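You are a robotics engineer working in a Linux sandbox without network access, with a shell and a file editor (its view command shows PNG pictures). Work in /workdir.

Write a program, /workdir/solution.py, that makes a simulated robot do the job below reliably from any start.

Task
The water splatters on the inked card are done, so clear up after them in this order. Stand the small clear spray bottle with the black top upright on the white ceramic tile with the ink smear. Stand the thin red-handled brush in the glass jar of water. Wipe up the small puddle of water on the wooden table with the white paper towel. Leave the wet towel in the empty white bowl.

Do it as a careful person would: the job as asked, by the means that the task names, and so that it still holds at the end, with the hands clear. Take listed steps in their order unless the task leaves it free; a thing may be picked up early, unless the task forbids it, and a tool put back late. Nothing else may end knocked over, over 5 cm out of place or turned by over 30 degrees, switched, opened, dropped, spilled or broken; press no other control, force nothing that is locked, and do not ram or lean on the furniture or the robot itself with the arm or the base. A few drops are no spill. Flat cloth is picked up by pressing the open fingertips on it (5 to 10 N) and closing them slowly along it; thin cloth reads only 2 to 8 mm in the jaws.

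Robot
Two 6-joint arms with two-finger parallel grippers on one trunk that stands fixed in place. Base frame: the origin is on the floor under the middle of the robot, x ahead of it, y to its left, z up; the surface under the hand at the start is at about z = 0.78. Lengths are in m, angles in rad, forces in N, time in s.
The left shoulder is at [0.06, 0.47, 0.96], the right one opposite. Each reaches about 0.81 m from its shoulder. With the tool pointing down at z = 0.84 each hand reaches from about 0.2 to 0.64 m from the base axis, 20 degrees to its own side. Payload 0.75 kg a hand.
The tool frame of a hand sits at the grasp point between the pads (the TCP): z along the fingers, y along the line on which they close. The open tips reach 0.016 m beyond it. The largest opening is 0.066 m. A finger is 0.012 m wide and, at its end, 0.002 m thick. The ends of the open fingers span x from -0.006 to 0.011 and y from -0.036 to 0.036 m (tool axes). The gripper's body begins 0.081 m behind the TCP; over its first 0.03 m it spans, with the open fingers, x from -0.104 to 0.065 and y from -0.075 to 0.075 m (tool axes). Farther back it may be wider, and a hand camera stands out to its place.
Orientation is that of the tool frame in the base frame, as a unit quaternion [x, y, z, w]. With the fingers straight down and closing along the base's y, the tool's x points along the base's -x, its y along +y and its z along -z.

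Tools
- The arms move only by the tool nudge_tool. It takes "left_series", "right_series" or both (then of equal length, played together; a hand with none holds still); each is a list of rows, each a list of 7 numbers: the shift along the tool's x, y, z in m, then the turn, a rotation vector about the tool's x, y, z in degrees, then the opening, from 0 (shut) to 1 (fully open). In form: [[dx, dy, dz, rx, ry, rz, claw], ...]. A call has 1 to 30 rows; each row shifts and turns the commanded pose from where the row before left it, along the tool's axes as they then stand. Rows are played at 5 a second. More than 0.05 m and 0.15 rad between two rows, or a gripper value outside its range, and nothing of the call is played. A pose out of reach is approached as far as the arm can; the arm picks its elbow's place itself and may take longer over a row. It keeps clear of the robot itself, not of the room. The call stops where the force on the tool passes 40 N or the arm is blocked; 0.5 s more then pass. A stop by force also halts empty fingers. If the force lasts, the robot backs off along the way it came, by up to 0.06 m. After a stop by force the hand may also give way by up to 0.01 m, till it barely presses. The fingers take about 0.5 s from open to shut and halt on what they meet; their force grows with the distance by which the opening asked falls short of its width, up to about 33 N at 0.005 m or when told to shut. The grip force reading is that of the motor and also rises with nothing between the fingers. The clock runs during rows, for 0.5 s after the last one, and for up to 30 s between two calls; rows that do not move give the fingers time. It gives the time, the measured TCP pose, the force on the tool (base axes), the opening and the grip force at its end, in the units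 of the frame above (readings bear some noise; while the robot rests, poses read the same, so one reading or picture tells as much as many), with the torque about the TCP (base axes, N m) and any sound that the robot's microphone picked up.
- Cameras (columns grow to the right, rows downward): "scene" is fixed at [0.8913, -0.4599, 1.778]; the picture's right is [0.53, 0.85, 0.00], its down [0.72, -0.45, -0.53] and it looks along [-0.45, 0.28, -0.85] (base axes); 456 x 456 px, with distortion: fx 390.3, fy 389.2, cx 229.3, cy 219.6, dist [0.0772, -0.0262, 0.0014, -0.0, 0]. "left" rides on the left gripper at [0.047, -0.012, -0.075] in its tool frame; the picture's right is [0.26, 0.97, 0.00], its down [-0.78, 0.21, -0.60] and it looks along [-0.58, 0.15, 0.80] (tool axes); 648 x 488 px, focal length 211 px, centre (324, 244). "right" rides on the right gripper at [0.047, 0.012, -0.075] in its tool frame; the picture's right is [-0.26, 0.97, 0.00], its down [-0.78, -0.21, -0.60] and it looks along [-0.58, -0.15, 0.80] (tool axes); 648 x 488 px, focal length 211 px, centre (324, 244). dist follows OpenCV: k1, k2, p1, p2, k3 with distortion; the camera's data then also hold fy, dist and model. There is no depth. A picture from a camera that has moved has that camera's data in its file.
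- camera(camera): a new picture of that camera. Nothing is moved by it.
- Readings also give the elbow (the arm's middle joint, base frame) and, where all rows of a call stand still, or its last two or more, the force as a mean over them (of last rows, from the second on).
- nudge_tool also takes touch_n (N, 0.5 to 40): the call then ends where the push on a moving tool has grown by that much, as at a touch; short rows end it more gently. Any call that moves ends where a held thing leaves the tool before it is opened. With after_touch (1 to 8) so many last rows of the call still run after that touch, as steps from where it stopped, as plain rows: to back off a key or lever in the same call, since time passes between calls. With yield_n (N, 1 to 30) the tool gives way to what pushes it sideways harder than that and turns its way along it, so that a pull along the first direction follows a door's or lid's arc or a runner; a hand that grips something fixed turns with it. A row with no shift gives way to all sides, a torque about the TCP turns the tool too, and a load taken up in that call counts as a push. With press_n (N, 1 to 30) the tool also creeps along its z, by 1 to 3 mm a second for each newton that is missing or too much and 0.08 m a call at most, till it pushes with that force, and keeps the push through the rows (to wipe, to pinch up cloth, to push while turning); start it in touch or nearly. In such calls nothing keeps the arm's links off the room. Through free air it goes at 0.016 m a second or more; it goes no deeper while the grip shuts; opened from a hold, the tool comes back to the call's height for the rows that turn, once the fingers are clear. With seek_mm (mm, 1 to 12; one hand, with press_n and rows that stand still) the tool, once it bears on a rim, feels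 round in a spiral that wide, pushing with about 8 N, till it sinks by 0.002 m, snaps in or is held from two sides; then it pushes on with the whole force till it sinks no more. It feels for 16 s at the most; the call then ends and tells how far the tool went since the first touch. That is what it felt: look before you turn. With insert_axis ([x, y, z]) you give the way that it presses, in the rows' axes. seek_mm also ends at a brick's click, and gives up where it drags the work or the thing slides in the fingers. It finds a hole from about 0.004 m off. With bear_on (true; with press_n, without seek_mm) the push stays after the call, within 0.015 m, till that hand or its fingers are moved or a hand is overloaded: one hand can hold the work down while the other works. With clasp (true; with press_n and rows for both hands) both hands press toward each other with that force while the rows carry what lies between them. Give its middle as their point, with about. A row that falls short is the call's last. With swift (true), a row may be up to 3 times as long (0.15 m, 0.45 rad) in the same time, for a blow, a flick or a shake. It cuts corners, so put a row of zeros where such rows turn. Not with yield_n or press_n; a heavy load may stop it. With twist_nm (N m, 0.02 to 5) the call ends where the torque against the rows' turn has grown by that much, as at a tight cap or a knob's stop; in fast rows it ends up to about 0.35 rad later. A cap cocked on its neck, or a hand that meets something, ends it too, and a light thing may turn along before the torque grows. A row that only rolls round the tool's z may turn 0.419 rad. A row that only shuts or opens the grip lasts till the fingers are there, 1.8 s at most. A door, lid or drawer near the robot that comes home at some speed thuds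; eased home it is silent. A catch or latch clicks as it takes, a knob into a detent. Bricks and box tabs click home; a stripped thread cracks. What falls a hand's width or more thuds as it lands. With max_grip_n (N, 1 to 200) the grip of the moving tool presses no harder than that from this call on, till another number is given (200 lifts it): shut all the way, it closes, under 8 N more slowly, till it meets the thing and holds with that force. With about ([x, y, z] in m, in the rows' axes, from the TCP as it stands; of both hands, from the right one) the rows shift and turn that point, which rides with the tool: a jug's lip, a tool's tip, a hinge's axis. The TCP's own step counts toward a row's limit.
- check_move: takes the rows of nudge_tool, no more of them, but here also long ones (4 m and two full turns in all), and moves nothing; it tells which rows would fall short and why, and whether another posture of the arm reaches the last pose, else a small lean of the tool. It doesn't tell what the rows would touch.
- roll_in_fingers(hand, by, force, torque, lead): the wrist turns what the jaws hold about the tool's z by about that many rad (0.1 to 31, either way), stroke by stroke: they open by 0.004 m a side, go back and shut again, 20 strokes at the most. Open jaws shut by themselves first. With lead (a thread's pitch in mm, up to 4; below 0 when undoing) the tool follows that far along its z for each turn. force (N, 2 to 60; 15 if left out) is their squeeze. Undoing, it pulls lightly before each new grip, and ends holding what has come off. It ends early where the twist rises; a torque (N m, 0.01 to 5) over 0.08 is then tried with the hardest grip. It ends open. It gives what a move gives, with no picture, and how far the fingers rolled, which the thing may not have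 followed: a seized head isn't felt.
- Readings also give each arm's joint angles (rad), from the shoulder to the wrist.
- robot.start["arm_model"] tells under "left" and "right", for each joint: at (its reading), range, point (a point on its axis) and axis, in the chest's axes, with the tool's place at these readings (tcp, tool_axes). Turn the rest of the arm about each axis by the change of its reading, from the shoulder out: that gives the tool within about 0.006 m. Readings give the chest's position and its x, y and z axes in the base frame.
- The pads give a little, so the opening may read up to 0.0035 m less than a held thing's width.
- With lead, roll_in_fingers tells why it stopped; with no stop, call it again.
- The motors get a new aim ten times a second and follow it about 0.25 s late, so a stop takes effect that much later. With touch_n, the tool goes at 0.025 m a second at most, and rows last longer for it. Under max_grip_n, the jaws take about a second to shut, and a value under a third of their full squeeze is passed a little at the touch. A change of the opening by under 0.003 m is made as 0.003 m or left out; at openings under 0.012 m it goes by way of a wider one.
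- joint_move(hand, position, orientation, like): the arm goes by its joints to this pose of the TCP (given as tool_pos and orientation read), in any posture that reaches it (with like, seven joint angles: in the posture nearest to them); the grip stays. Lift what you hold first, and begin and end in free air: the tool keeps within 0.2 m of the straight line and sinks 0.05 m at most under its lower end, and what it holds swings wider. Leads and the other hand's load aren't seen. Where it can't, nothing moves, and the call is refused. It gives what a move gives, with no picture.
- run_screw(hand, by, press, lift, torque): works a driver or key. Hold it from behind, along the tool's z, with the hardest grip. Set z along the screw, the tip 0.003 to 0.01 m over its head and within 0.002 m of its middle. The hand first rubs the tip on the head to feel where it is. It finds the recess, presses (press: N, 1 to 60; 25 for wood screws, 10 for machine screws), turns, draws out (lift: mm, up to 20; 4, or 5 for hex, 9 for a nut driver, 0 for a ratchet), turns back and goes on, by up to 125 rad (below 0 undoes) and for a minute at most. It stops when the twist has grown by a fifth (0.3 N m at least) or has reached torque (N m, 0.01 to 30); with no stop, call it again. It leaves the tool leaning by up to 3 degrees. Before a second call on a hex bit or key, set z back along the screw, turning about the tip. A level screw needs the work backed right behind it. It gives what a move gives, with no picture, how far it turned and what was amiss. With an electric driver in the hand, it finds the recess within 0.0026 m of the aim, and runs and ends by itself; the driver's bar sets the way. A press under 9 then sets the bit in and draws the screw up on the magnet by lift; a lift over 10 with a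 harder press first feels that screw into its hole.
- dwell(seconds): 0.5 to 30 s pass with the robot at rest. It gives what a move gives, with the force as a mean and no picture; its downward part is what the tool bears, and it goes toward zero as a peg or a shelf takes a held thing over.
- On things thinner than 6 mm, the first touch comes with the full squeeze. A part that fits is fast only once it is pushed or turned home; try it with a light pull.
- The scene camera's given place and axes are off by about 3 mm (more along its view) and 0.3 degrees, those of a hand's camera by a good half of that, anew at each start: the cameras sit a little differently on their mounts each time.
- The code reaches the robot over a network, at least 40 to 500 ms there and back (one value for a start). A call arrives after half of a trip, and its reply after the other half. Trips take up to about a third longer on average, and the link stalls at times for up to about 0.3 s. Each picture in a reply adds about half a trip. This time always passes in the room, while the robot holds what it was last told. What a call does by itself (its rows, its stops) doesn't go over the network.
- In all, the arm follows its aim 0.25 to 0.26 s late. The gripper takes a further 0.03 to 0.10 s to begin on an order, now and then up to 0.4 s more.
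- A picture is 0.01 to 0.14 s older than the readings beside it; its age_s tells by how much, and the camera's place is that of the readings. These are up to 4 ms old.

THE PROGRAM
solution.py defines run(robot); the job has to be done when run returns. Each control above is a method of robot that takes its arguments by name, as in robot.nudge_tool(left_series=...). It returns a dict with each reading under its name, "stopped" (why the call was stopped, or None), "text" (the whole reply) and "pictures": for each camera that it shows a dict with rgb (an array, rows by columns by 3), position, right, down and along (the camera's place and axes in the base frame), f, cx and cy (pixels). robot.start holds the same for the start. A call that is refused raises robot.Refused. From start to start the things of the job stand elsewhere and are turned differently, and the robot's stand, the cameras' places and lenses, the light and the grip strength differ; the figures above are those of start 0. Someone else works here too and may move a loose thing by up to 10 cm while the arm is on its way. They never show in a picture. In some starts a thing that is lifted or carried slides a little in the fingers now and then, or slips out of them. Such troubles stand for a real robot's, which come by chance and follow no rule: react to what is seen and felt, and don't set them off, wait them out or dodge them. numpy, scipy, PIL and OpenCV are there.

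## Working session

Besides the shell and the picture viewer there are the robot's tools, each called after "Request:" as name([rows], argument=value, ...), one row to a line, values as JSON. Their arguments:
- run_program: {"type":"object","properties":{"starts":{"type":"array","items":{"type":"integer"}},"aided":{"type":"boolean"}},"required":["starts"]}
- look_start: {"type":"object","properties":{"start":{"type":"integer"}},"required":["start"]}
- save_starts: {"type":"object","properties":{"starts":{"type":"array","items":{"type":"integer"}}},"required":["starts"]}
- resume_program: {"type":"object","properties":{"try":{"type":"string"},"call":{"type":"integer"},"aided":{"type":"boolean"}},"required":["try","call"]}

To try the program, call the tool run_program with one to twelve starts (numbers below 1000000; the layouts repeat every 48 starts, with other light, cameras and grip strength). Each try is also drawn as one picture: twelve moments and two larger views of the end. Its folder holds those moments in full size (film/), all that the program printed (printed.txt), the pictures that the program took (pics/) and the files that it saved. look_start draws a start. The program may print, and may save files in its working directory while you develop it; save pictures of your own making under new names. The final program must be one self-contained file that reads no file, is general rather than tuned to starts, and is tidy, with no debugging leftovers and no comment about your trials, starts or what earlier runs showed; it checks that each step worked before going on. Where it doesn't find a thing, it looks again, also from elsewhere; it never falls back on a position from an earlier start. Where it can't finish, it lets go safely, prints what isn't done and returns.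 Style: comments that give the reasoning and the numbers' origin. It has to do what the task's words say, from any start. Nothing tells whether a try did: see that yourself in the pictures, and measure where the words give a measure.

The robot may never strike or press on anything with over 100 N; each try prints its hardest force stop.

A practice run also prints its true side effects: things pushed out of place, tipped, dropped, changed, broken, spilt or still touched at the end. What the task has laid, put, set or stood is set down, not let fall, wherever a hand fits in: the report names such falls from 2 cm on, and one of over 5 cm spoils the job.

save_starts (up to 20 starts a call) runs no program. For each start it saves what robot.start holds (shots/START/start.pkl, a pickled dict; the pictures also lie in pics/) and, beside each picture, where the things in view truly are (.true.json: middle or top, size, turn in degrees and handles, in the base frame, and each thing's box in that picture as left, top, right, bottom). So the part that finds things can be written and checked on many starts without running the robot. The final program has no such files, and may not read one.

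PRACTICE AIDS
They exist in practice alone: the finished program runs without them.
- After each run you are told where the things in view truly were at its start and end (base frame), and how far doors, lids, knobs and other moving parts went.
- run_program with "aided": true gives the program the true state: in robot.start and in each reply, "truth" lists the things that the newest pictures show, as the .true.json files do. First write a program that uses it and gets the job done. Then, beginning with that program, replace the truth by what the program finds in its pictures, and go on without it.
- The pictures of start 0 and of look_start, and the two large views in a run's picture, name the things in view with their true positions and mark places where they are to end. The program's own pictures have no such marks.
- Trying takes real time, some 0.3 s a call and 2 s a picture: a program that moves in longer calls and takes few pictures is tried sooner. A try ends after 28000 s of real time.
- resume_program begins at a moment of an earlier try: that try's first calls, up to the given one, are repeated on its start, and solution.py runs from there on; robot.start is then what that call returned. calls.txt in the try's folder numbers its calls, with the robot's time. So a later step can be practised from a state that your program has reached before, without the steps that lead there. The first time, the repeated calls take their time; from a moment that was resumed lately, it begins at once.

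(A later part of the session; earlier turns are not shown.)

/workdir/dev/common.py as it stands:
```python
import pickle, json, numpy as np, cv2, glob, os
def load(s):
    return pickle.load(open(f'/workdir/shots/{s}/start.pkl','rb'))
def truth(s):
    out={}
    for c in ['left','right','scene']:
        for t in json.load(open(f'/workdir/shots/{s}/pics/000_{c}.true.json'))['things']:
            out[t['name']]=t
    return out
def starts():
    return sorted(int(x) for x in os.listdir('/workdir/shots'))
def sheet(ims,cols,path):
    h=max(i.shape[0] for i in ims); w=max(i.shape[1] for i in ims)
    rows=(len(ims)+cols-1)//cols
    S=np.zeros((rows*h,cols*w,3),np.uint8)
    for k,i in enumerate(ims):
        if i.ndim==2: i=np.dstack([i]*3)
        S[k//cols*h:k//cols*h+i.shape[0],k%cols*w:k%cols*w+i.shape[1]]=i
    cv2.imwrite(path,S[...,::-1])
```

View /workdir/dev/a.png

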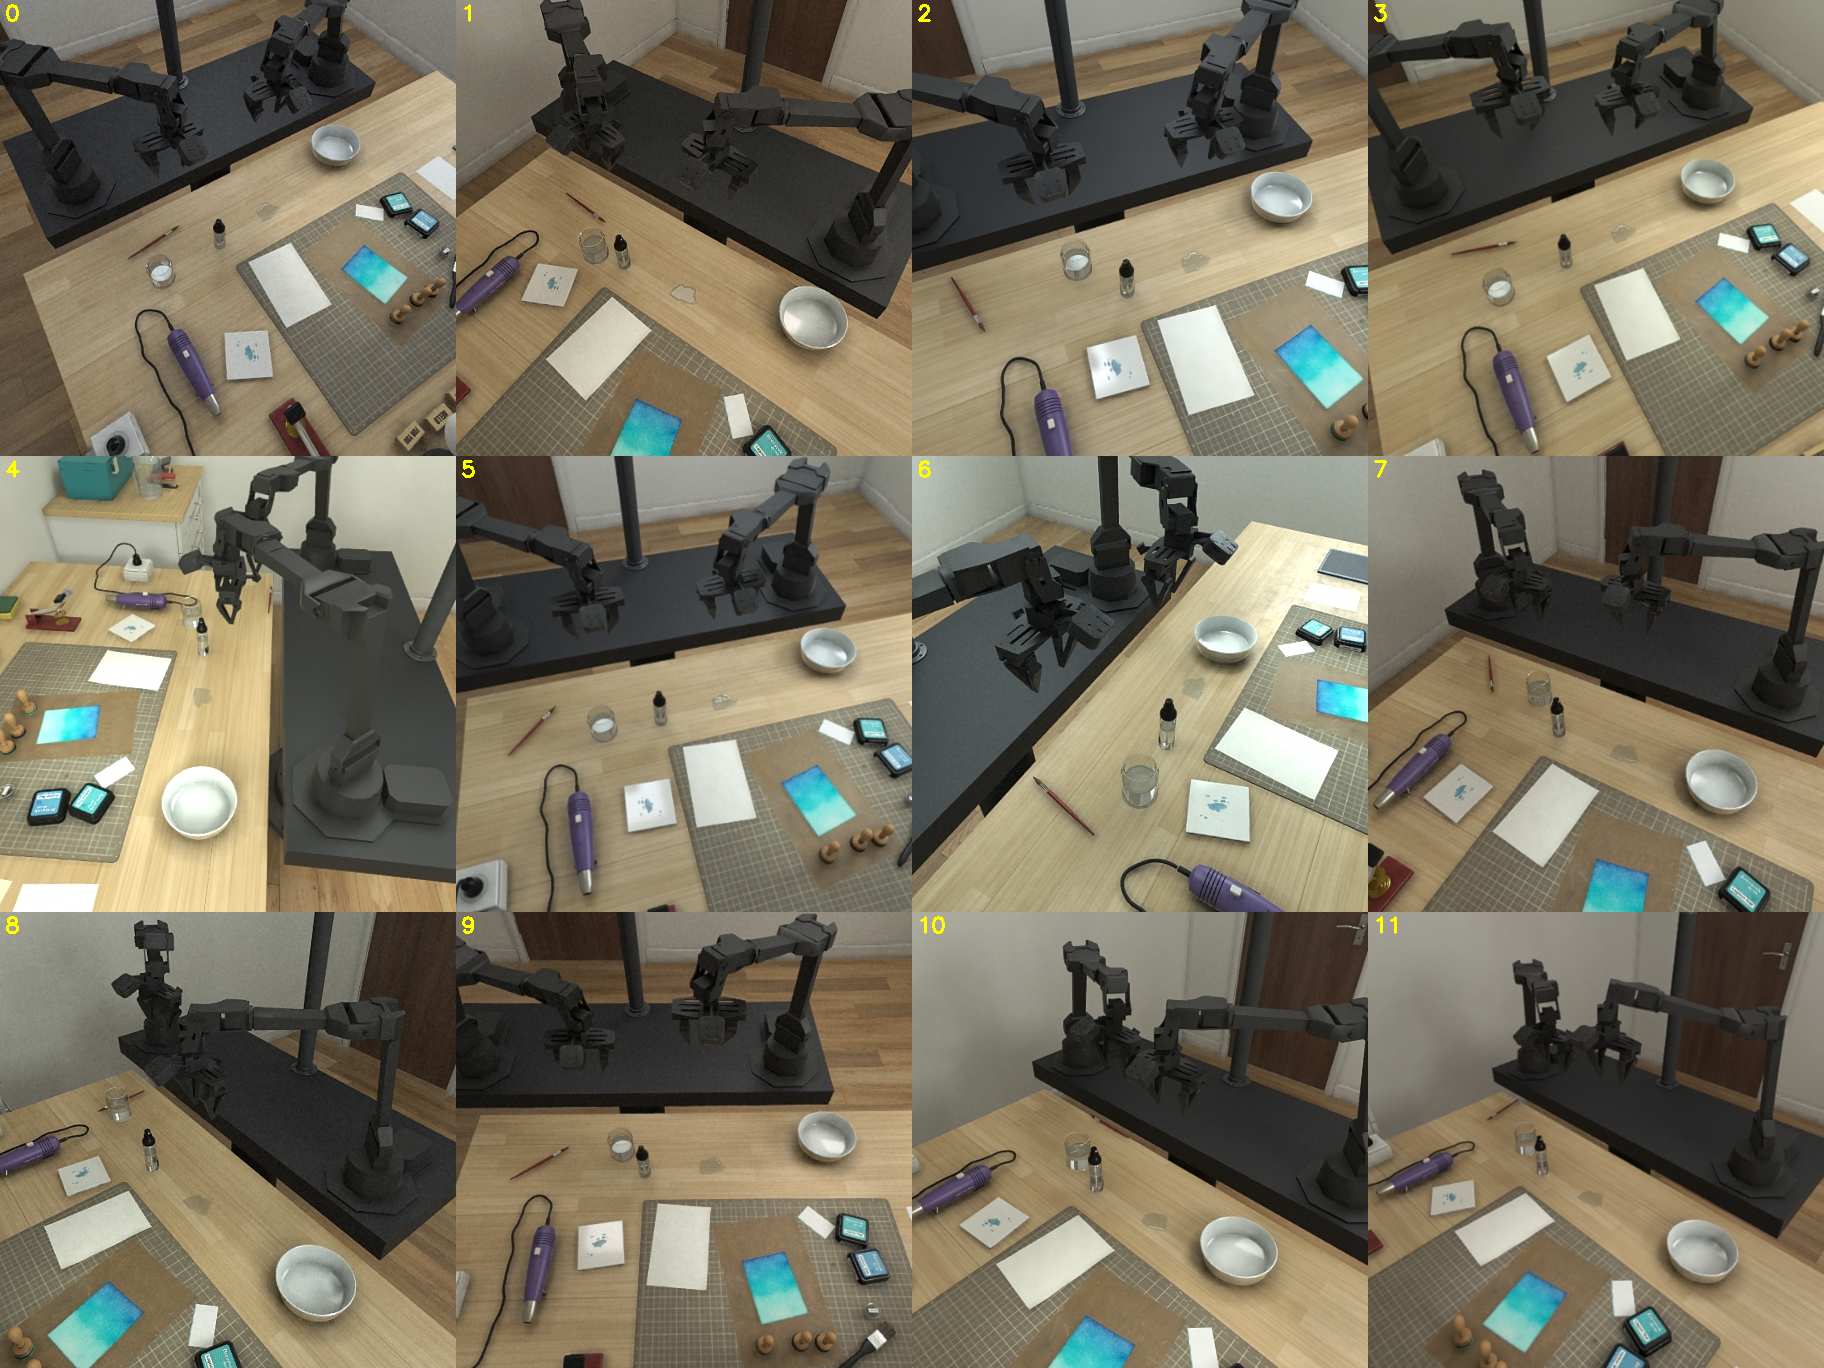

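Request:
save_starts(starts=[40,41,42,43,44,45,46,47,48,49,50,51,52,53,54,55,56,57,58,59])

```text
shots/40: start.pkl, pics/000_scene.true.json, pics/000_right.true.json, pics/000_left.true.json
shots/41: start.pkl, pics/000_scene.true.json, pics/000_right.true.json, pics/000_left.true.json
shots/42: start.pkl, pics/000_scene.true.json, pics/000_right.true.json, pics/000_left.true.json
shots/43: start.pkl, pics/000_scene.true.json, pics/000_right.true.json, pics/000_left.true.json
shots/44: start.pkl, pics/000_scene.true.json, pics/000_right.true.json, pics/000_left.true.json
shots/45: start.pkl, pics/000_scene.true.json, pics/000_right.true.json, pics/000_left.true.json
shots/46: start.pkl, pics/000_scene.true.json, pics/000_right.true.json, pics/000_left.true.json
shots/47: start.pkl, pics/000_scene.true.json, pics/000_right.true.json, pics/000_left.true.json
shots/48: start.pkl, pics/000_scene.true.json, pics/000_right.true.json, pics/000_left.true.json
shots/49: start.pkl, pics/000_scene.true.json, pics/000_right.true.json, pics/000_left.true.json
shots/50: start.pkl, pics/000_scene.true.json, pics/000_right.true.json, pics/000_left.true.json
shots/51: start.pkl, pics/000_scene.true.json, pics/000_right.true.json, pics/000_left.true.json
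shots/52: start.pkl, pics/000_scene.true.json, pics/000_right.true.json, pics/000_left.true.json
shots/53: start.pkl, pics/000_scene.true.json, pics/000_right.true.json, pics/000_left.true.json
shots/54: start.pkl, pics/000_scene.true.json, pics/000_right.true.json, pics/000_left.true.json
shots/55: start.pkl, pics/000_scene.true.json, pics/000_right.true.json, pics/000_left.true.json
shots/56: start.pkl, pics/000_scene.true.json, pics/000_right.true.json, pics/000_left.true.json
shots/57: start.pkl, pics/000_scene.true.json, pics/000_right.true.json, pics/000_left.true.json
shots/58: start.pkl, pics/000_scene.true.json, pics/000_right.true.json, pics/000_left.true.json
shots/59: start.pkl, pics/000_scene.true.json, pics/000_right.true.json, pics/000_left.true.json
```

```bash
cd /workdir/dev; python3 -c "
from common import *
for s in starts():
    t=truth(s); st=load(s); p=st['pictures']['scene']
    def g(n): 
        x=t.get(n); 
        return '%.2f,%5.2f'%tuple(x['centre'][:2]) if x else '   none   '
    print('%2d'%s, np.round(p['position'],2), p['rgb'].shape[:2], round(p['f']), 'bot',g('mister bottle'),'tile',g('palette tile'),'brush',g('round brush'),t.get('round brush',{}).get('yaw'),'jar',g('water jar'),'tow',g('paper towel'),'bowl',g('water dish'), st['pictures']['left']['f'])
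ims=[]
for s in range(12,24):
    i=load(s)['pictures']['scene']['rgb'].copy(); cv2.putText(i,str(s),(5,20),0,.7,(255,255,0),2); ims.append(i)
sheet(ims,4,'/workdir/dev/a.png')
"
```

```text
 0 [ 0.89 -0.46  1.78] (456, 456) 390 bot 0.42,-0.20 tile 0.72,-0.30 brush 0.31,-0.36 97.0 jar 0.43,-0.39 tow 0.62,-0.10 bowl 0.32, 0.30 211.0
 1 [0.8  0.47 1.74] (456, 456) 414 bot 0.42, 0.00 tile 0.58,-0.12 brush 0.34,-0.22 85.0 jar 0.44,-0.08 tow 0.62, 0.10 bowl 0.29, 0.47 211.0
 2 [ 0.93 -0.22  1.72] (456, 456) 457 bot 0.42,-0.05 tile 0.58,-0.13 brush 0.32,-0.40 17.0 jar 0.32,-0.14 tow 0.62, 0.05 bowl 0.31, 0.42 211.0
 3 [ 0.96 -0.39  1.74] (456, 456) 414 bot 0.42,-0.20 tile 0.68,-0.29 brush 0.28,-0.38 77.0 jar 0.43,-0.38 tow 0.62,-0.10 bowl 0.36, 0.29 211.0
 4 [0.25 0.92 1.6 ] (456, 456) 401 bot 0.42, 0.00 tile 0.67,-0.10 brush 0.22,-0.31 -92.0 jar 0.48,-0.15 tow 0.62, 0.10 bowl 0.35, 0.51 211.0
 5 [ 1.03 -0.14  1.74] (456, 456) 425 bot 0.42,-0.05 tile 0.64,-0.12 brush 0.36,-0.38 135.0 jar 0.41,-0.20 tow 0.62, 0.05 bowl 0.32, 0.47 211.0
 6 [ 0.67 -0.45  1.53] (456, 456) 458 bot 0.42, 0.10 tile 0.57, 0.01 brush 0.32,-0.12 166.0 jar 0.43,-0.03 tow 0.62, 0.20 bowl 0.40, 0.46 211.0
 7 [0.99 0.41 1.63] (456, 456) 414 bot 0.42, 0.00 tile 0.68,-0.11 brush 0.32,-0.31 42.0 jar 0.34,-0.11 tow 0.62, 0.10 bowl 0.39, 0.41 211.0
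 8 [0.79 0.84 1.59] (456, 456) 433 bot 0.42, 0.05 tile 0.58,-0.04 brush 0.34,-0.28 5.0 jar 0.38,-0.22 tow 0.62, 0.15 bowl 0.35, 0.56 211.0
 9 [0.98 0.16 1.77] (456, 456) 415 bot 0.42, 0.05 tile 0.62,-0.05 brush 0.38,-0.24 126.0 jar 0.35,-0.01 tow 0.62, 0.15 bowl 0.32, 0.55 211.0
10 [0.93 0.62 1.55] (456, 456) 430 bot 0.42, 0.00 tile 0.66,-0.09 brush 0.21,-0.17 -91.0 jar 0.39,-0.11 tow 0.62, 0.10 bowl 0.36, 0.37 211.0
11 [0.97 0.74 1.56] (456, 456) 398 bot 0.42, 0.00 tile 0.66,-0.09 brush 0.29,-0.38 13.0 jar 0.38,-0.12 tow 0.62, 0.10 bowl 0.37, 0.50 211.0
12 [0.79 0.66 1.73] (456, 456) 407 bot 0.42, 0.00 tile 0.73,-0.10 brush 0.43,-0.35 -61.0 jar 0.38,-0.11 tow 0.62, 0.10 bowl 0.30, 0.46 211.0
13 [0.9  0.52 1.66] (456, 456) 410 bot 0.42, 0.00 tile 0.61,-0.10 brush 0.28,-0.21 156.0 jar 0.38,-0.07 tow 0.62, 0.10 bowl 0.31, 0.46 211.0
14 [ 1.   -1.11  2.02] (456, 456) 622 bot 0.42, 0.05 tile 0.63,-0.06 brush 0.32,-0.29 155.0 jar 0.48,-0.09 tow 0.62, 0.15 bowl 0.28, 0.55 211.0
15 [1.04 0.23 1.78] (456, 456) 398 bot 0.42,-0.20 tile 0.70,-0.28 brush 0.36,-0.47 -59.0 jar 0.45,-0.30 tow 0.62,-0.10 bowl 0.39, 0.33 211.0
16 [0.38 0.76 1.55] (456, 456) 443 bot 0.42,-0.05 tile 0.63,-0.15 brush 0.27,-0.27 -42.0 jar 0.46,-0.23 tow 0.62, 0.05 bowl 0.32, 0.33 211.0
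17 [ 0.49 -0.74  1.58] (456, 456) 392 bot 0.42, 0.00 tile 0.66,-0.11 brush 0.28,-0.34 -98.0 jar 0.35,-0.10 tow 0.62, 0.10 bowl 0.35, 0.49 211.0
18 [ 0.62 -0.59  1.52] (456, 456) 420 bot 0.42, 0.00 tile 0.60,-0.12 brush 0.33,-0.17 -71.0 jar 0.46,-0.10 tow 0.62, 0.10 bowl 0.34, 0.49 211.0
19 [ 0.8  -0.42  1.7 ] (456, 456) 402 bot 0.42, 0.00 tile 0.68,-0.13 brush 0.41,-0.29 110.0 jar 0.47,-0.10 tow 0.62, 0.10 bowl 0.32, 0.36 211.0
20 [0.51 0.83 1.64] (456, 456) 417 bot 0.42, 0.00 tile 0.58,-0.09 brush 0.36,-0.34 -78.0 jar 0.45,-0.18 tow 0.62, 0.10 bowl 0.30, 0.50 211.0
21 [1.02 0.67 1.46] (456, 456) 402 bot 0.42, 0.05 tile 0.64,-0.06 brush 0.25,-0.15 55.0 jar 0.37,-0.04 tow 0.62, 0.15 bowl 0.31, 0.45 211.0
22 [1.04 0.35 1.68] (456, 456) 421 bot 0.42,-0.05 tile 0.71,-0.16 brush 0.35,-0.43 122.0 jar 0.41,-0.19 tow 0.62, 0.05 bowl 0.31, 0.34 211.0
23 [1.04 0.45 2.11] (456, 456) 572 bot 0.42,-0.20 tile 0.72,-0.29 brush 0.31,-0.42 -116.0 jar 0.43,-0.40 tow 0.62,-0.10 bowl 0.29, 0.28 211.0
24 [0.82 0.58 1.78] (456, 456) 353 bot 0.42,-0.05 tile 0.72,-0.14 brush 0.39,-0.41 165.0 jar 0.42,-0.32 tow 0.62, 0.05 bowl 0.35, 0.46 211.0
25 [0.74 0.48 1.72] (456, 456) 358 bot 0.42,-0.20 tile 0.65,-0.30 brush 0.30,-0.37 62.0 jar 0.47,-0.27 tow 0.62,-0.10 bowl 0.36, 0.27 211.0
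26 [0.91 0.55 1.58] (456, 456) 401 bot 0.42,-0.05 tile 0.61,-0.16 brush 0.40,-0.17 -141.0 jar 0.43,-0.34 tow 0.62, 0.05 bowl 0.37, 0.37 211.0
27 [0.86 0.54 1.67] (456, 456) 429 bot 0.47, 0.05 tile 0.56,-0.10 brush 0.34,-0.27 -83.0 jar 0.36,-0.05 tow 0.67, 0.15 bowl 0.33, 0.46 211.0
28 [0.67 0.67 1.74] (456, 456) 361 bot 0.42, 0.00 tile 0.73,-0.10 brush 0.37,-0.37 52.0 jar 0.41,-0.23 tow 0.62, 0.10 bowl 0.35, 0.43 211.0
29 [0.91 0.46 1.71] (456, 456) 432 bot 0.42, 0.00 tile 0.65,-0.09 brush 0.26,-0.14 60.0 jar 0.44,-0.14 tow 0.62, 0.10 bowl 0.28, 0.38 211.0
30 [0.65 0.7  1.71] (456, 456) 356 bot 0.42,-0.05 tile 0.73,-0.16 brush 0.32,-0.31 68.0 jar 0.42,-0.29 tow 0.62, 0.05 bowl 0.34, 0.42 211.0
31 [1.05 0.34 1.74] (456, 456) 460 bot 0.42,-0.20 tile 0.71,-0.30 brush 0.24,-0.43 108.0 jar 0.42,-0.39 tow 0.62,-0.10 bowl 0.40, 0.13 211.0
32 [0.7  0.69 1.56] (456, 456) 375 bot 0.42,-0.20 tile 0.70,-0.31 brush 0.38,-0.45 14.0 jar 0.30,-0.35 tow 0.62,-0.10 bowl 0.41, 0.30 211.0
33 [0.96 0.61 2.01] (456, 456) 508 bot 0.42,-0.20 tile 0.67,-0.31 brush 0.37,-0.37 111.0 jar 0.46,-0.31 tow 0.62,-0.10 bowl 0.39, 0.30 211.0
34 [1.01 0.28 1.68] (456, 456) 420 bot 0.42,-0.20 tile 0.65,-0.29 brush 0.31,-0.41 -128.0 jar 0.43,-0.34 tow 0.62,-0.10 bowl 0.34, 0.27 211.0
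35 [0.81 0.68 1.63] (456, 456) 392 bot 0.42, 0.00 tile 0.64,-0.11 brush 0.31,-0.37 -52.0 jar 0.35,-0.15 tow 0.62, 0.10 bowl 0.37, 0.45 211.0
36 [0.92 0.76 1.54] (456, 456) 361 bot 0.42,-0.05 tile 0.74,-0.12 brush 0.30,-0.25 -51.0 jar 0.43,-0.32 tow 0.62, 0.05 bowl 0.34, 0.45 211.0
37 [0.92 0.92 1.71] (456, 456) 573 bot 0.42, 0.00 tile 0.60,-0.07 brush 0.34,-0.18 85.0 jar 0.43,-0.22 tow 0.62, 0.10 bowl 0.28, 0.33 211.0
38 [ 1.02 -0.09  1.6 ] (456, 456) 437 bot 0.42,-0.20 tile 0.55,-0.27 brush 0.32,-0.32 -50.0 jar 0.43,-0.38 tow 0.62,-0.10 bowl 0.30, 0.22 211.0
39 [0.88 0.74 1.59] (456, 456) 413 bot 0.42, 0.05 tile 0.56,-0.08 brush 0.26,-0.31 42.0 jar 0.40,-0.08 tow 0.62, 0.15 bowl 0.29, 0.55 211.0
40 [0.78 0.74 1.71] (456, 456) 414 bot 0.42, 0.05 tile 0.62,-0.03 brush 0.23,-0.13 -73.0 jar 0.44,-0.19 tow 0.62, 0.15 bowl 0.34, 0.57 211.0
41 [0.77 0.56 1.73] (456, 456) 348 bot 0.42,-0.20 tile 0.73,-0.29 brush 0.24,-0.38 -70.0 jar 0.49,-0.27 tow 0.62,-0.10 bowl 0.37, 0.31 211.0
42 [0.89 0.37 1.61] (456, 456) 396 bot 0.42,-0.20 tile 0.67,-0.28 brush 0.27,-0.35 86.0 jar 0.48,-0.32 tow 0.62,-0.10 bowl 0.40, 0.15 211.0
43 [0.91 0.66 1.6 ] (456, 456) 416 bot 0.42, 0.00 tile 0.58,-0.11 brush 0.28,-0.33 127.0 jar 0.42,-0.13 tow 0.62, 0.10 bowl 0.36, 0.49 211.0
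44 [ 0.77 -0.63  1.66] (456, 456) 385 bot 0.42,-0.20 tile 0.69,-0.30 brush 0.31,-0.39 177.0 jar 0.42,-0.32 tow 0.62,-0.10 bowl 0.35, 0.32 211.0
45 [0.94 0.65 2.01] (456, 456) 505 bot 0.42,-0.20 tile 0.64,-0.30 brush 0.26,-0.43 87.0 jar 0.40,-0.30 tow 0.62,-0.10 bowl 0.34, 0.30 211.0
46 [0.66 0.85 1.48] (456, 456) 462 bot 0.42, 0.05 tile 0.61,-0.03 brush 0.32,-0.16 123.0 jar 0.45,-0.13 tow 0.62, 0.15 bowl 0.39, 0.45 211.0
47 [ 0.93 -0.29  1.81] (456, 456) 438 bot 0.42, 0.00 tile 0.73,-0.10 brush 0.31,-0.38 59.0 jar 0.42,-0.23 tow 0.62, 0.10 bowl 0.28, 0.41 211.0
48 [0.74 0.8  1.48] (456, 456) 466 bot 0.42,-0.20 tile 0.72,-0.30 brush 0.31,-0.36 97.0 jar 0.43,-0.39 tow 0.62,-0.10 bowl 0.32, 0.30 211.0
49 [ 0.74 -0.89  1.68] (456, 456) 622 bot 0.42, 0.00 tile 0.58,-0.12 brush 0.34,-0.22 85.0 jar 0.44,-0.08 tow 0.62, 0.10 bowl 0.29, 0.47 211.0
50 [0.8  1.06 1.71] (456, 456) 622 bot 0.42,-0.05 tile 0.58,-0.13 brush 0.32,-0.40 17.0 jar 0.32,-0.14 tow 0.62, 0.05 bowl 0.31, 0.42 211.0
51 [0.87 0.69 1.46] (456, 456) 368 bot 0.42,-0.20 tile 0.68,-0.29 brush 0.28,-0.38 77.0 jar 0.43,-0.38 tow 0.62,-0.10 bowl 0.36, 0.29 211.0
52 [0.72 0.74 1.74] (456, 456) 396 bot 0.42, 0.00 tile 0.67,-0.10 brush 0.22,-0.31 -92.0 jar 0.48,-0.15 tow 0.62, 0.10 bowl 0.35, 0.51 211.0
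53 [0.86 0.52 1.77] (456, 456) 383 bot 0.42,-0.05 tile 0.64,-0.12 brush 0.36,-0.38 135.0 jar 0.41,-0.20 tow 0.62, 0.05 bowl 0.32, 0.47 211.0
54 [ 0.82 -0.42  1.46] (456, 456) 466 bot 0.42, 0.10 tile 0.57, 0.01 brush 0.32,-0.12 166.0 jar 0.43,-0.03 tow 0.62, 0.20 bowl 0.40, 0.46 211.0
55 [0.71 0.69 1.61] (456, 456) 386 bot 0.42, 0.00 tile 0.68,-0.11 brush 0.32,-0.31 42.0 jar 0.34,-0.11 tow 0.62, 0.10 bowl 0.39, 0.41 211.0
56 [0.65 0.75 1.75] (456, 456) 432 bot 0.42, 0.05 tile 0.58,-0.04 brush 0.34,-0.28 5.0 jar 0.38,-0.22 tow 0.62, 0.15 bowl 0.35, 0.56 211.0
57 [0.59 0.77 1.75] (456, 456) 419 bot 0.42, 0.05 tile 0.62,-0.05 brush 0.38,-0.24 126.0 jar 0.35,-0.01 tow 0.62, 0.15 bowl 0.32, 0.55 211.0
58 [0.98 0.17 1.7 ] (456, 456) 501 bot 0.42, 0.00 tile 0.66,-0.09 brush 0.21,-0.17 -91.0 jar 0.39,-0.11 tow 0.62, 0.10 bowl 0.36, 0.37 211.0
59 [ 0.83 -0.4   1.77] (456, 456) 416 bot 0.42, 0.00 tile 0.66,-0.09 brush 0.29,-0.38 13.0 jar 0.38,-0.12 tow 0.62, 0.10 bowl 0.37, 0.50 211.0
```

View /workdir/dev/a.png

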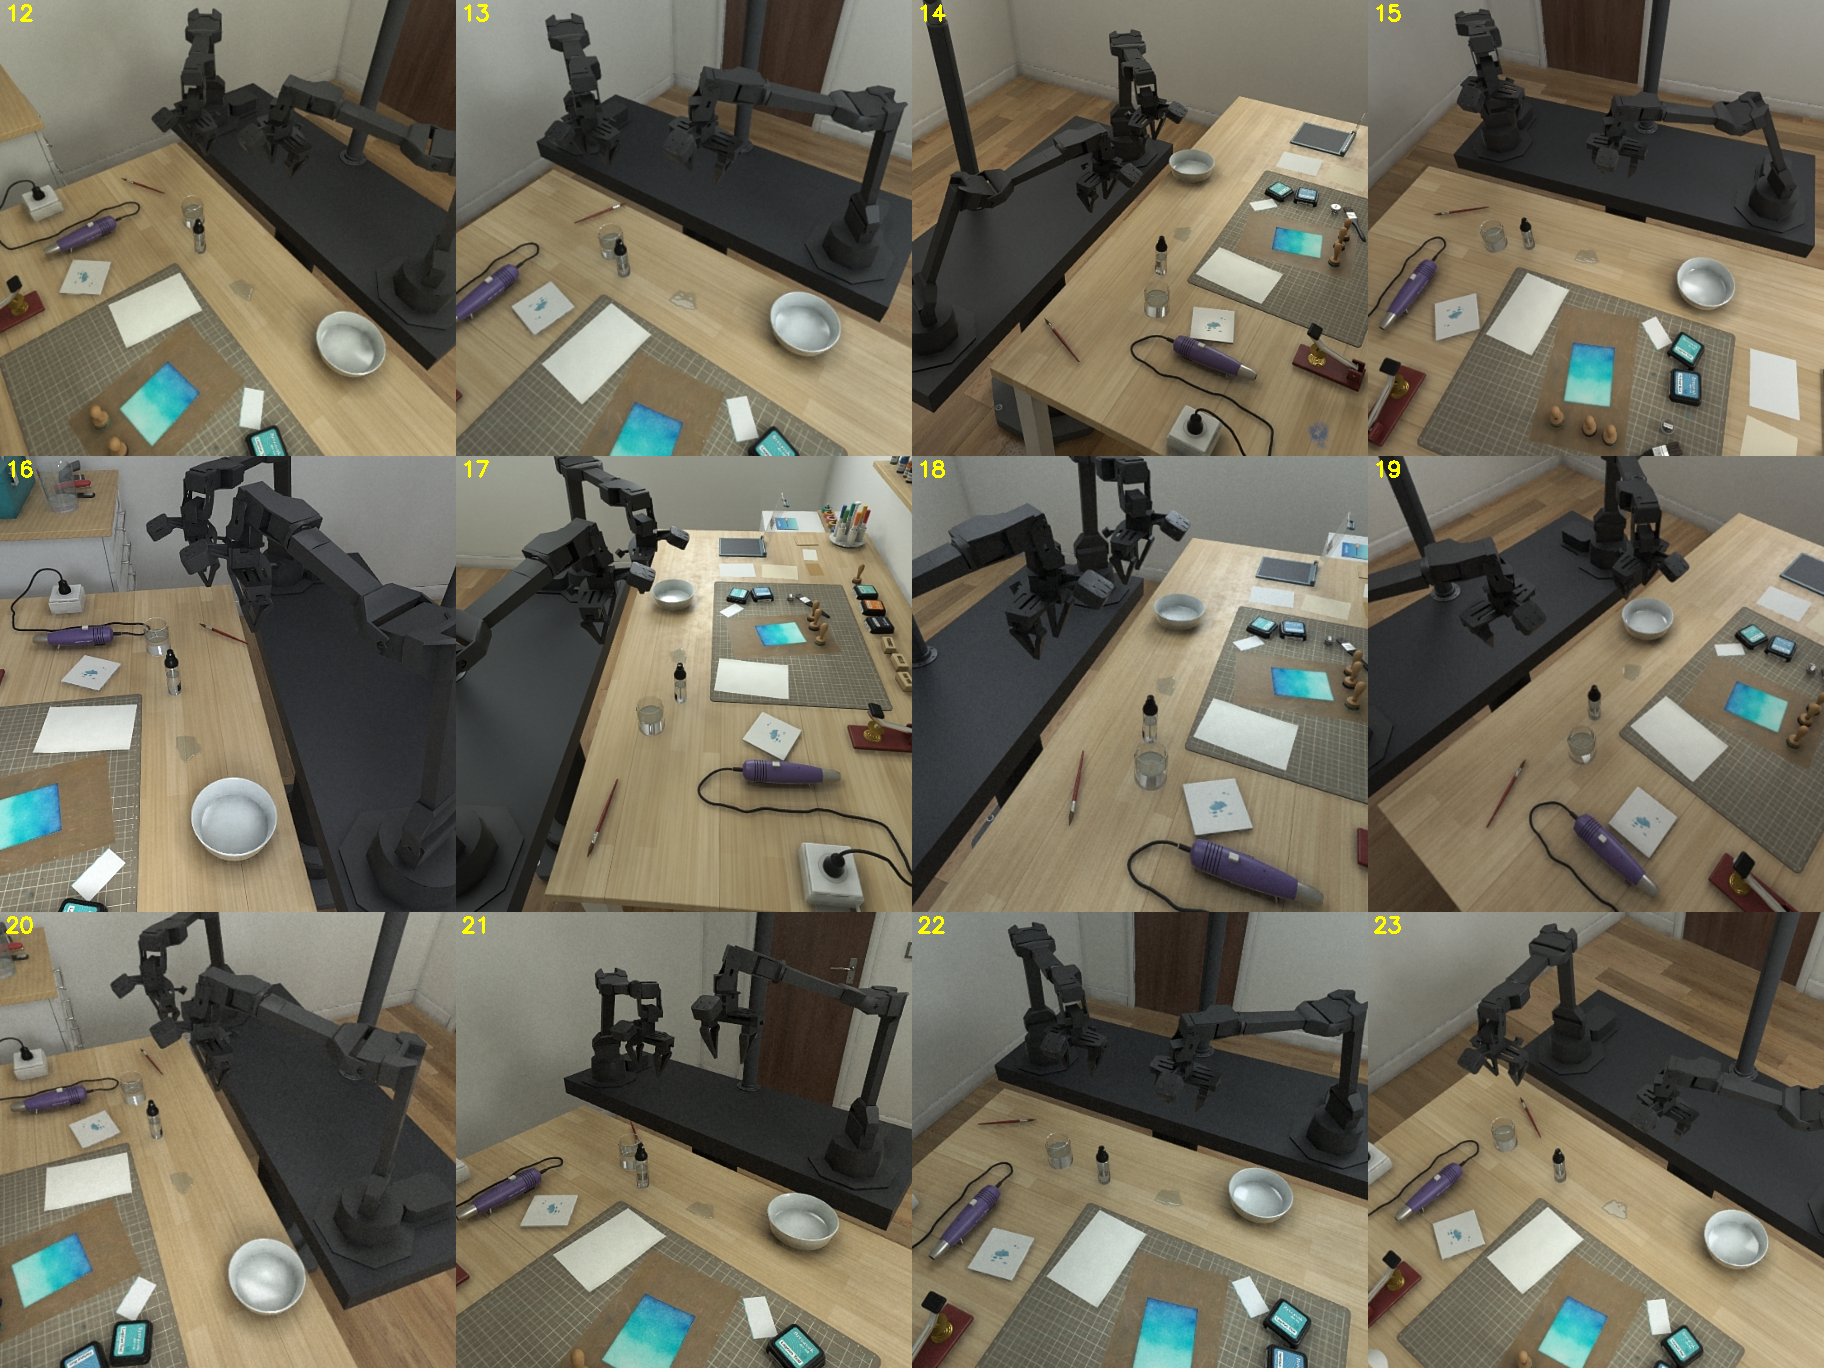

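```bash
cd /workdir; cat > solution.py <<'E'
import numpy as np, pickle, time
from scipy.spatial.transform import Rotation as Rot
def run(robot):
    print([a for a in dir(robot) if not a.startswith('_')])
    def show(tag,r):
        print('==',tag, 'keys',list(r.keys()), 'pics',list(r.get('pictures',{}).keys()))
        print(r['text'])
    Z=[0,0,0,0,0,0,1]
    t=time.time()
    r=robot.nudge_tool(right_series=[Z]); show('zero',r); print(time.time()-t)
    for k in range(3):
        r=robot.nudge_tool(right_series=[Z]); print(r['clock'],r['right_tool_pos'],r['right_orientation'])
    r=robot.nudge_tool(right_series=[[-0.02,0,0.01,0,0,0,1]]*8); print('fwd',r['clock'],r['right_tool_pos'],r['right_orientation'],r['right_force'])
    for k in range(3):
        r=robot.nudge_tool(right_series=[Z]); print(r['clock'],r['right_tool_pos'],r['right_orientation'],r['right_force'])
    for k in range(4):
        r=robot.nudge_tool(right_series=[[0,0,-0.003,0,0,0,1]]); print('up3',r['clock'],r['right_tool_pos'],r['right_orientation'],r['right_force'])
    for k in range(4):
        r=robot.nudge_tool(right_series=[[0,0,0.003,0,0,0,1]]); print('dn3',r['clock'],r['right_tool_pos'],r['right_orientation'],r['right_force'])
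    for k in range(4):
        r=robot.nudge_tool(right_series=[[0,0.003,0,0,0,0,1]]); print('y3',r['clock'],r['right_tool_pos'],r['right_orientation'],r['right_force'])
    for k in range(4):
        r=robot.nudge_tool(right_series=[[0,-0.003,0,0,0,0,1]]); print('-y3',r['clock'],r['right_tool_pos'],r['right_orientation'],r['right_force'])
    r=robot.nudge_tool(right_series=[[0.02,0,-0.01,0,0,0,1]]*8); print('back',r['clock'],r['right_tool_pos'],r['right_orientation'],r['right_force'])
    r=robot.check_move(right_series=[[-0.2,0,0,0,0,0,1],[-0.3,0,0,0,0,0,1]]); show('check',r)
    r=robot.check_move(right_series=[[-0.1,0,0,0,0,0,1]]); show('check',r)
    r=robot.nudge_tool(right_series=[[0,0,0,0,0,0,0]]); show('shut',r)
    r=robot.camera(camera='right'); show('cam',r)
    r=robot.joint_move(hand='right',position=[0.3,-0.35,1.0],orientation=[0,1,0,0]); show('jm',r)
    r=robot.nudge_tool(right_series=[Z]); print(r['clock'],r['right_tool_pos'],r['right_orientation'],r['right_force'])
    r=robot.camera(camera='right')
    r=robot.dwell(seconds=0.5); show('dwell',r)
    r=robot.joint_move(hand='right',position=[0.3,-0.15,0.85],orientation=[0,1,0,0]); print(r['clock'],r['right_tool_pos'],r['right_orientation'],r['right_force'])
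    r=robot.nudge_tool(right_series=[[0,0,0.004,0,0,0,1]]*20,touch_n=3); show('touch',r)
    r=robot.camera(camera='right')
    r=robot.nudge_tool(right_series=[Z]*8,press_n=7); show('press',r)
    r=robot.camera(camera='right')
    r=robot.nudge_tool(right_series=[[0,0,-0.01,0,0,0,1]]*5); show('up',r)
    r=robot.camera(camera='scene')
E
cd dev; python3 -c "
from common import *
ims=[]
for s in [1,2,4,10,12,14]:
    i=load(s)['pictures']['right']['rgb'].copy(); cv2.putText(i,str(s),(5,20),0,.7,(255,255,0),2); ims.append(i)
sheet(ims,3,'/workdir/dev/a.png')
"
```

```text
(no output)
```

View /workdir/dev/a.png

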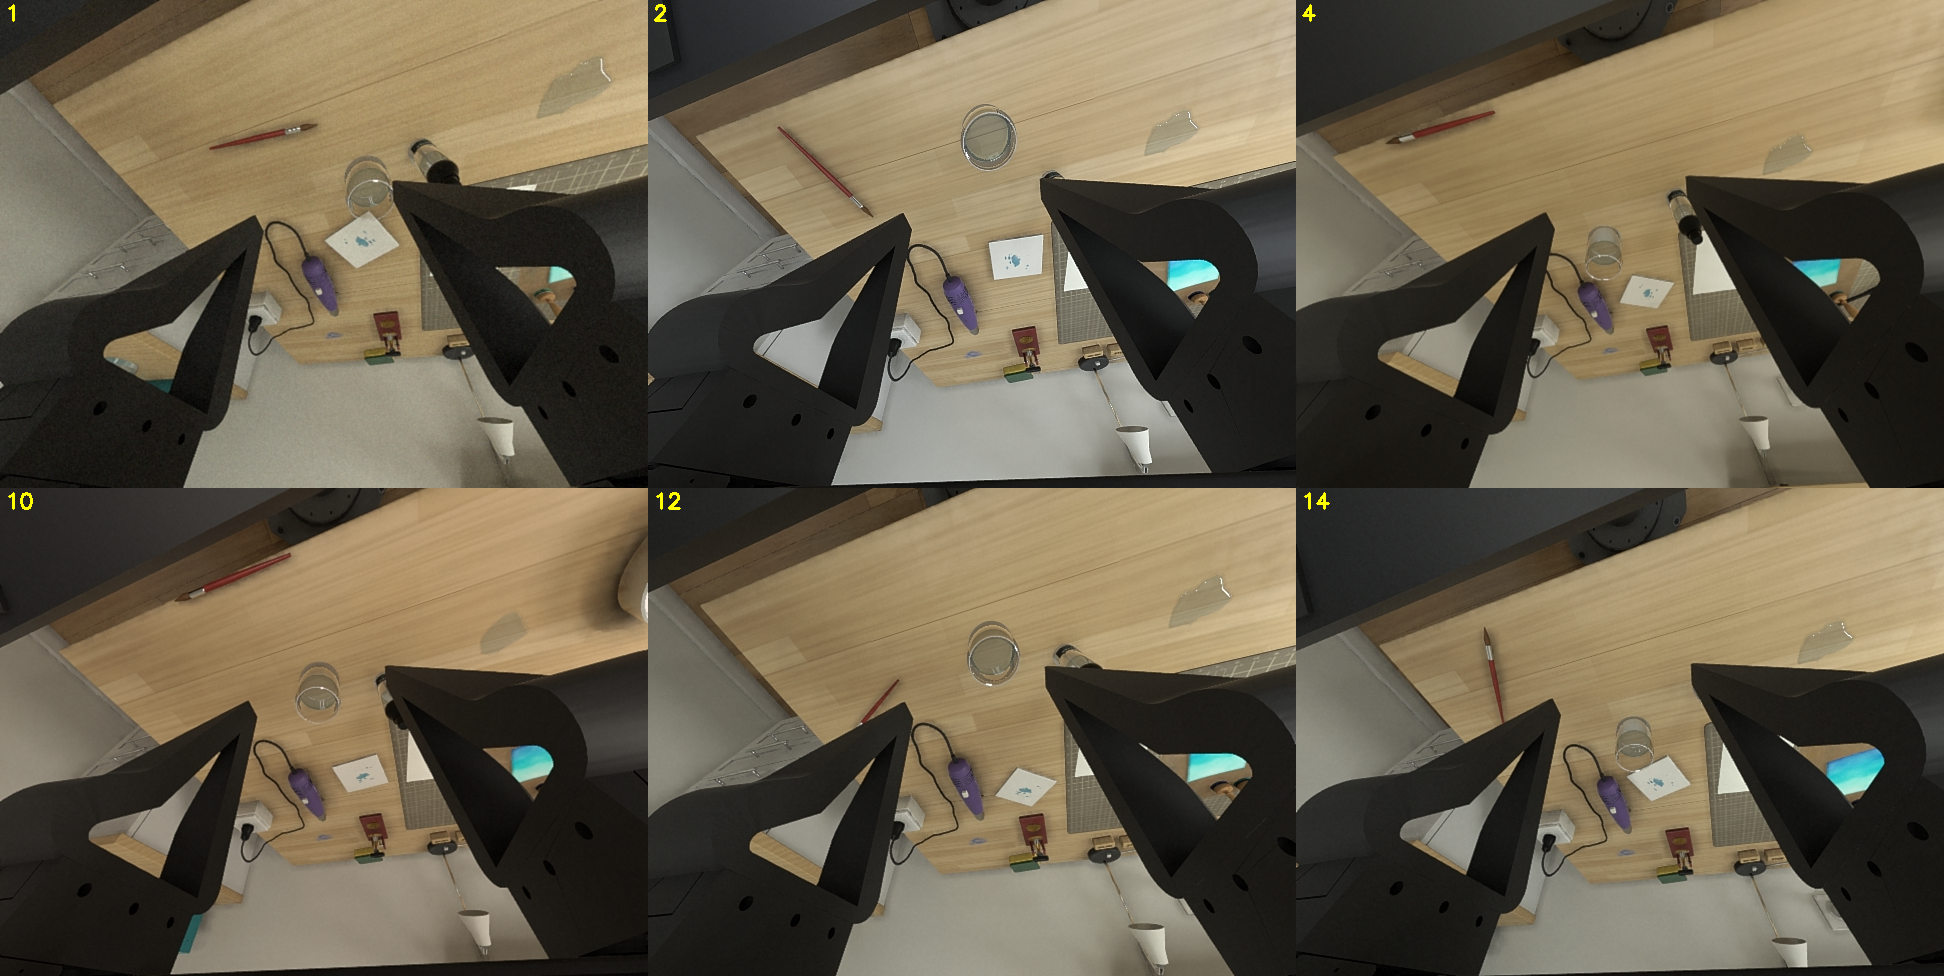

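Request:
run_program(starts=[0], aided=true)

```text
start 0: the program ran to its end; ended at 34 s after 40 calls; force stops 0; side effects: none; picture: runs/004_start0/film.png
truly, at the start (base frame, m): mister bottle middle [0.42, -0.2, 0.831], turned -90.0 degrees; palette tile middle [0.718, -0.301, 0.783], turned 151.0 degrees; round brush middle [0.313, -0.357, 0.784], turned 97.0 degrees; water jar middle [0.426, -0.385, 0.823], turned -146.0 degrees; paper towel middle [0.62, -0.104, 0.784], its own corners [[0.525, -0.026, 0.785], [0.512, -0.163, 0.784], [0.716, -0.183, 0.785], [0.729, -0.046, 0.787]], 100% lying open; water dish middle [0.317, 0.305, 0.803], turned -84.0 degrees; spray button middle [0.42, -0.2, 0.904], slid to -0.0 (shut 0.0, open 0.006); spray top middle [0.42, -0.2, 0.843], turned -90.0 degrees; heat tool switch middle [0.65, -0.43, 0.834], slid to 0.0 (shut 0.0, open 0.012); card offcut middle [0.566, 0.237, 0.783], its own corners [[0.578, 0.281, 0.783], [0.522, 0.225, 0.783], [0.554, 0.193, 0.783], [0.61, 0.25, 0.783]], 100% lying open
truly, at the end (base frame, m): mister bottle middle [0.42, -0.2, 0.831], turned -90.0 degrees; palette tile middle [0.718, -0.301, 0.783], turned 151.0 degrees; round brush middle [0.313, -0.357, 0.784], turned 97.0 degrees; water jar middle [0.426, -0.385, 0.823], turned -146.0 degrees; paper towel middle [0.62, -0.104, 0.784], its own corners [[0.525, -0.026, 0.785], [0.512, -0.163, 0.784], [0.716, -0.183, 0.785], [0.729, -0.046, 0.787]], 100% lying open; water dish middle [0.317, 0.305, 0.803], turned -84.0 degrees; spray top middle [0.42, -0.2, 0.843], turned -90.0 degrees; spray button middle [0.42, -0.2, 0.904], slid to -0.0 (shut 0.0, open 0.006); heat tool switch middle [0.65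, -0.43, 0.834], slid to 0.0 (shut 0.0, open 0.012); card offcut middle [0.566, 0.237, 0.783], its own corners [[0.578, 0.281, 0.783], [0.522, 0.225, 0.783], [0.554, 0.193, 0.783], [0.61, 0.25, 0.783]], 100% lying open
truly, parts that move: spray button slides from 0 (shut) to 6 (open) mm: -0 at the start, -0 to -0 on the way, -0 at the end; heat tool switch slides from 0 (shut) to 12 (open) mm: 0 at the start, 0 to 0 on the way, 0 at the end; embossing press lever turns from -18 (shut) to 0 (open) degrees: -18 at the start, -18 to -18 on the way, -18 at the end
 'left_orientation', 'left_force', 'left_mean force', 'left_torque', 'left_opening', 'left_gripper_force', 'left_joint angles', 'left_elbow', 'right_tool_pos', 'right_orientation', 'right_force', 'right_mean force', 'right_torque', 'right_opening', 'right_gripper_force', 'right_joint angles', 'right_elbow', "right joints allow a turn about the tool's z of", 'chest position', 'chest axes', 'truth', 'pictures'] pics []
clock: 32.0
left_tool_pos: [0.2876, 0.0357, 1.052]
left_orientation: [0.001, 1.0, 0.007, -0.003]
left_force: [-4.6, 7.9, -5.6]
left_mean force: [-4.58, 9.22, -5.86]
left_torque: [-0.27, -0.11, -0.05]
left_opening: 0.066
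left_gripper_force: 0.2
left_joint angles: [1.087, 0.515, 0.0, 0.853, 0.0, 1.789, 1.086]
left_elbow: [0.153, 0.293, 1.192]
right_tool_pos: [0.3001, -0.1496, 0.8231]
right_orientation: [0.001, 1.0, -0.001, -0.002]
right_force: [2.1, 2.0, 6.1]
right_mean force: [-1.37, -1.83, 3.93]
right_torque: [-0.3, 0.17, -0.01]
right_opening: 0.0658
right_gripper_force: 0.1
right_joint angles: [0.927, 0.394, 0.0, 1.868, 0.003, 0.883, 0.925]
right_elbow: [0.162, -0.3338, 1.214]
right joints allow a turn about the tool's z of: [2.094, -3.84]
chest position: [-0.0001, -0.0001, 0.9601]
chest axes: [[1.0, 0.0, 0.0], [0.0, 1.0, 0.0], [0.0, 0.0, 1.0]]
== up keys ['stopped', 'text', 'clock', 'left_tool_pos', 'left_orientation', 'left_force', 'left_torque', 'left_opening', 'left_gripper_force', 'left_joint angles', 'left_elbow', 'right_tool_pos', 'right_orientation', 'right_force', 'right_torque', 'right_opening', 'right_gripper_force', 'right_joint angles', 'right_elbow', "right joints allow a turn about the tool's z of", 'chest position', 'chest axes', 'truth', 'pictures'] pics []
clock: 33.7
left_tool_pos: [0.2873, 0.0358, 1.0524]
left_orientation: [0.001, 1.0, 0.007, -0.003]
left_force: [-3.7, 7.5, -4.6]
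left_torque: [-0.27, -0.09, 0.0]
left_opening: 0.066
left_gripper_force: 0.2
left_joint angles: [1.087, 0.517, 0.0, 0.852, 0.0, 1.791, 1.086]
left_elbow: [0.153, 0.293, 1.192]
right_tool_pos: [0.2966, -0.155, 0.8541]
right_orientation: [0.001, 1.0, -0.019, -0.016]
right_force: [-1.1, -1.7, -9.5]
right_torque: [0.25, -0.23, 0.11]
right_opening: 0.0658
right_gripper_force: 0.1
right_joint angles: [0.927, 0.34, 0.0, 1.831, 0.002, 1.021, 0.927]
right_elbow: [0.1539, -0.3451, 1.2231]
right joints allow a turn about the tool's z of: [2.094, -3.84]
chest position: [-0.0001, -0.0001, 0.9601]
chest axes: [[1.0, 0.0, 0.0], [0.0, 1.0, 0.0], [0.0, 0.0, 1.0]]
```

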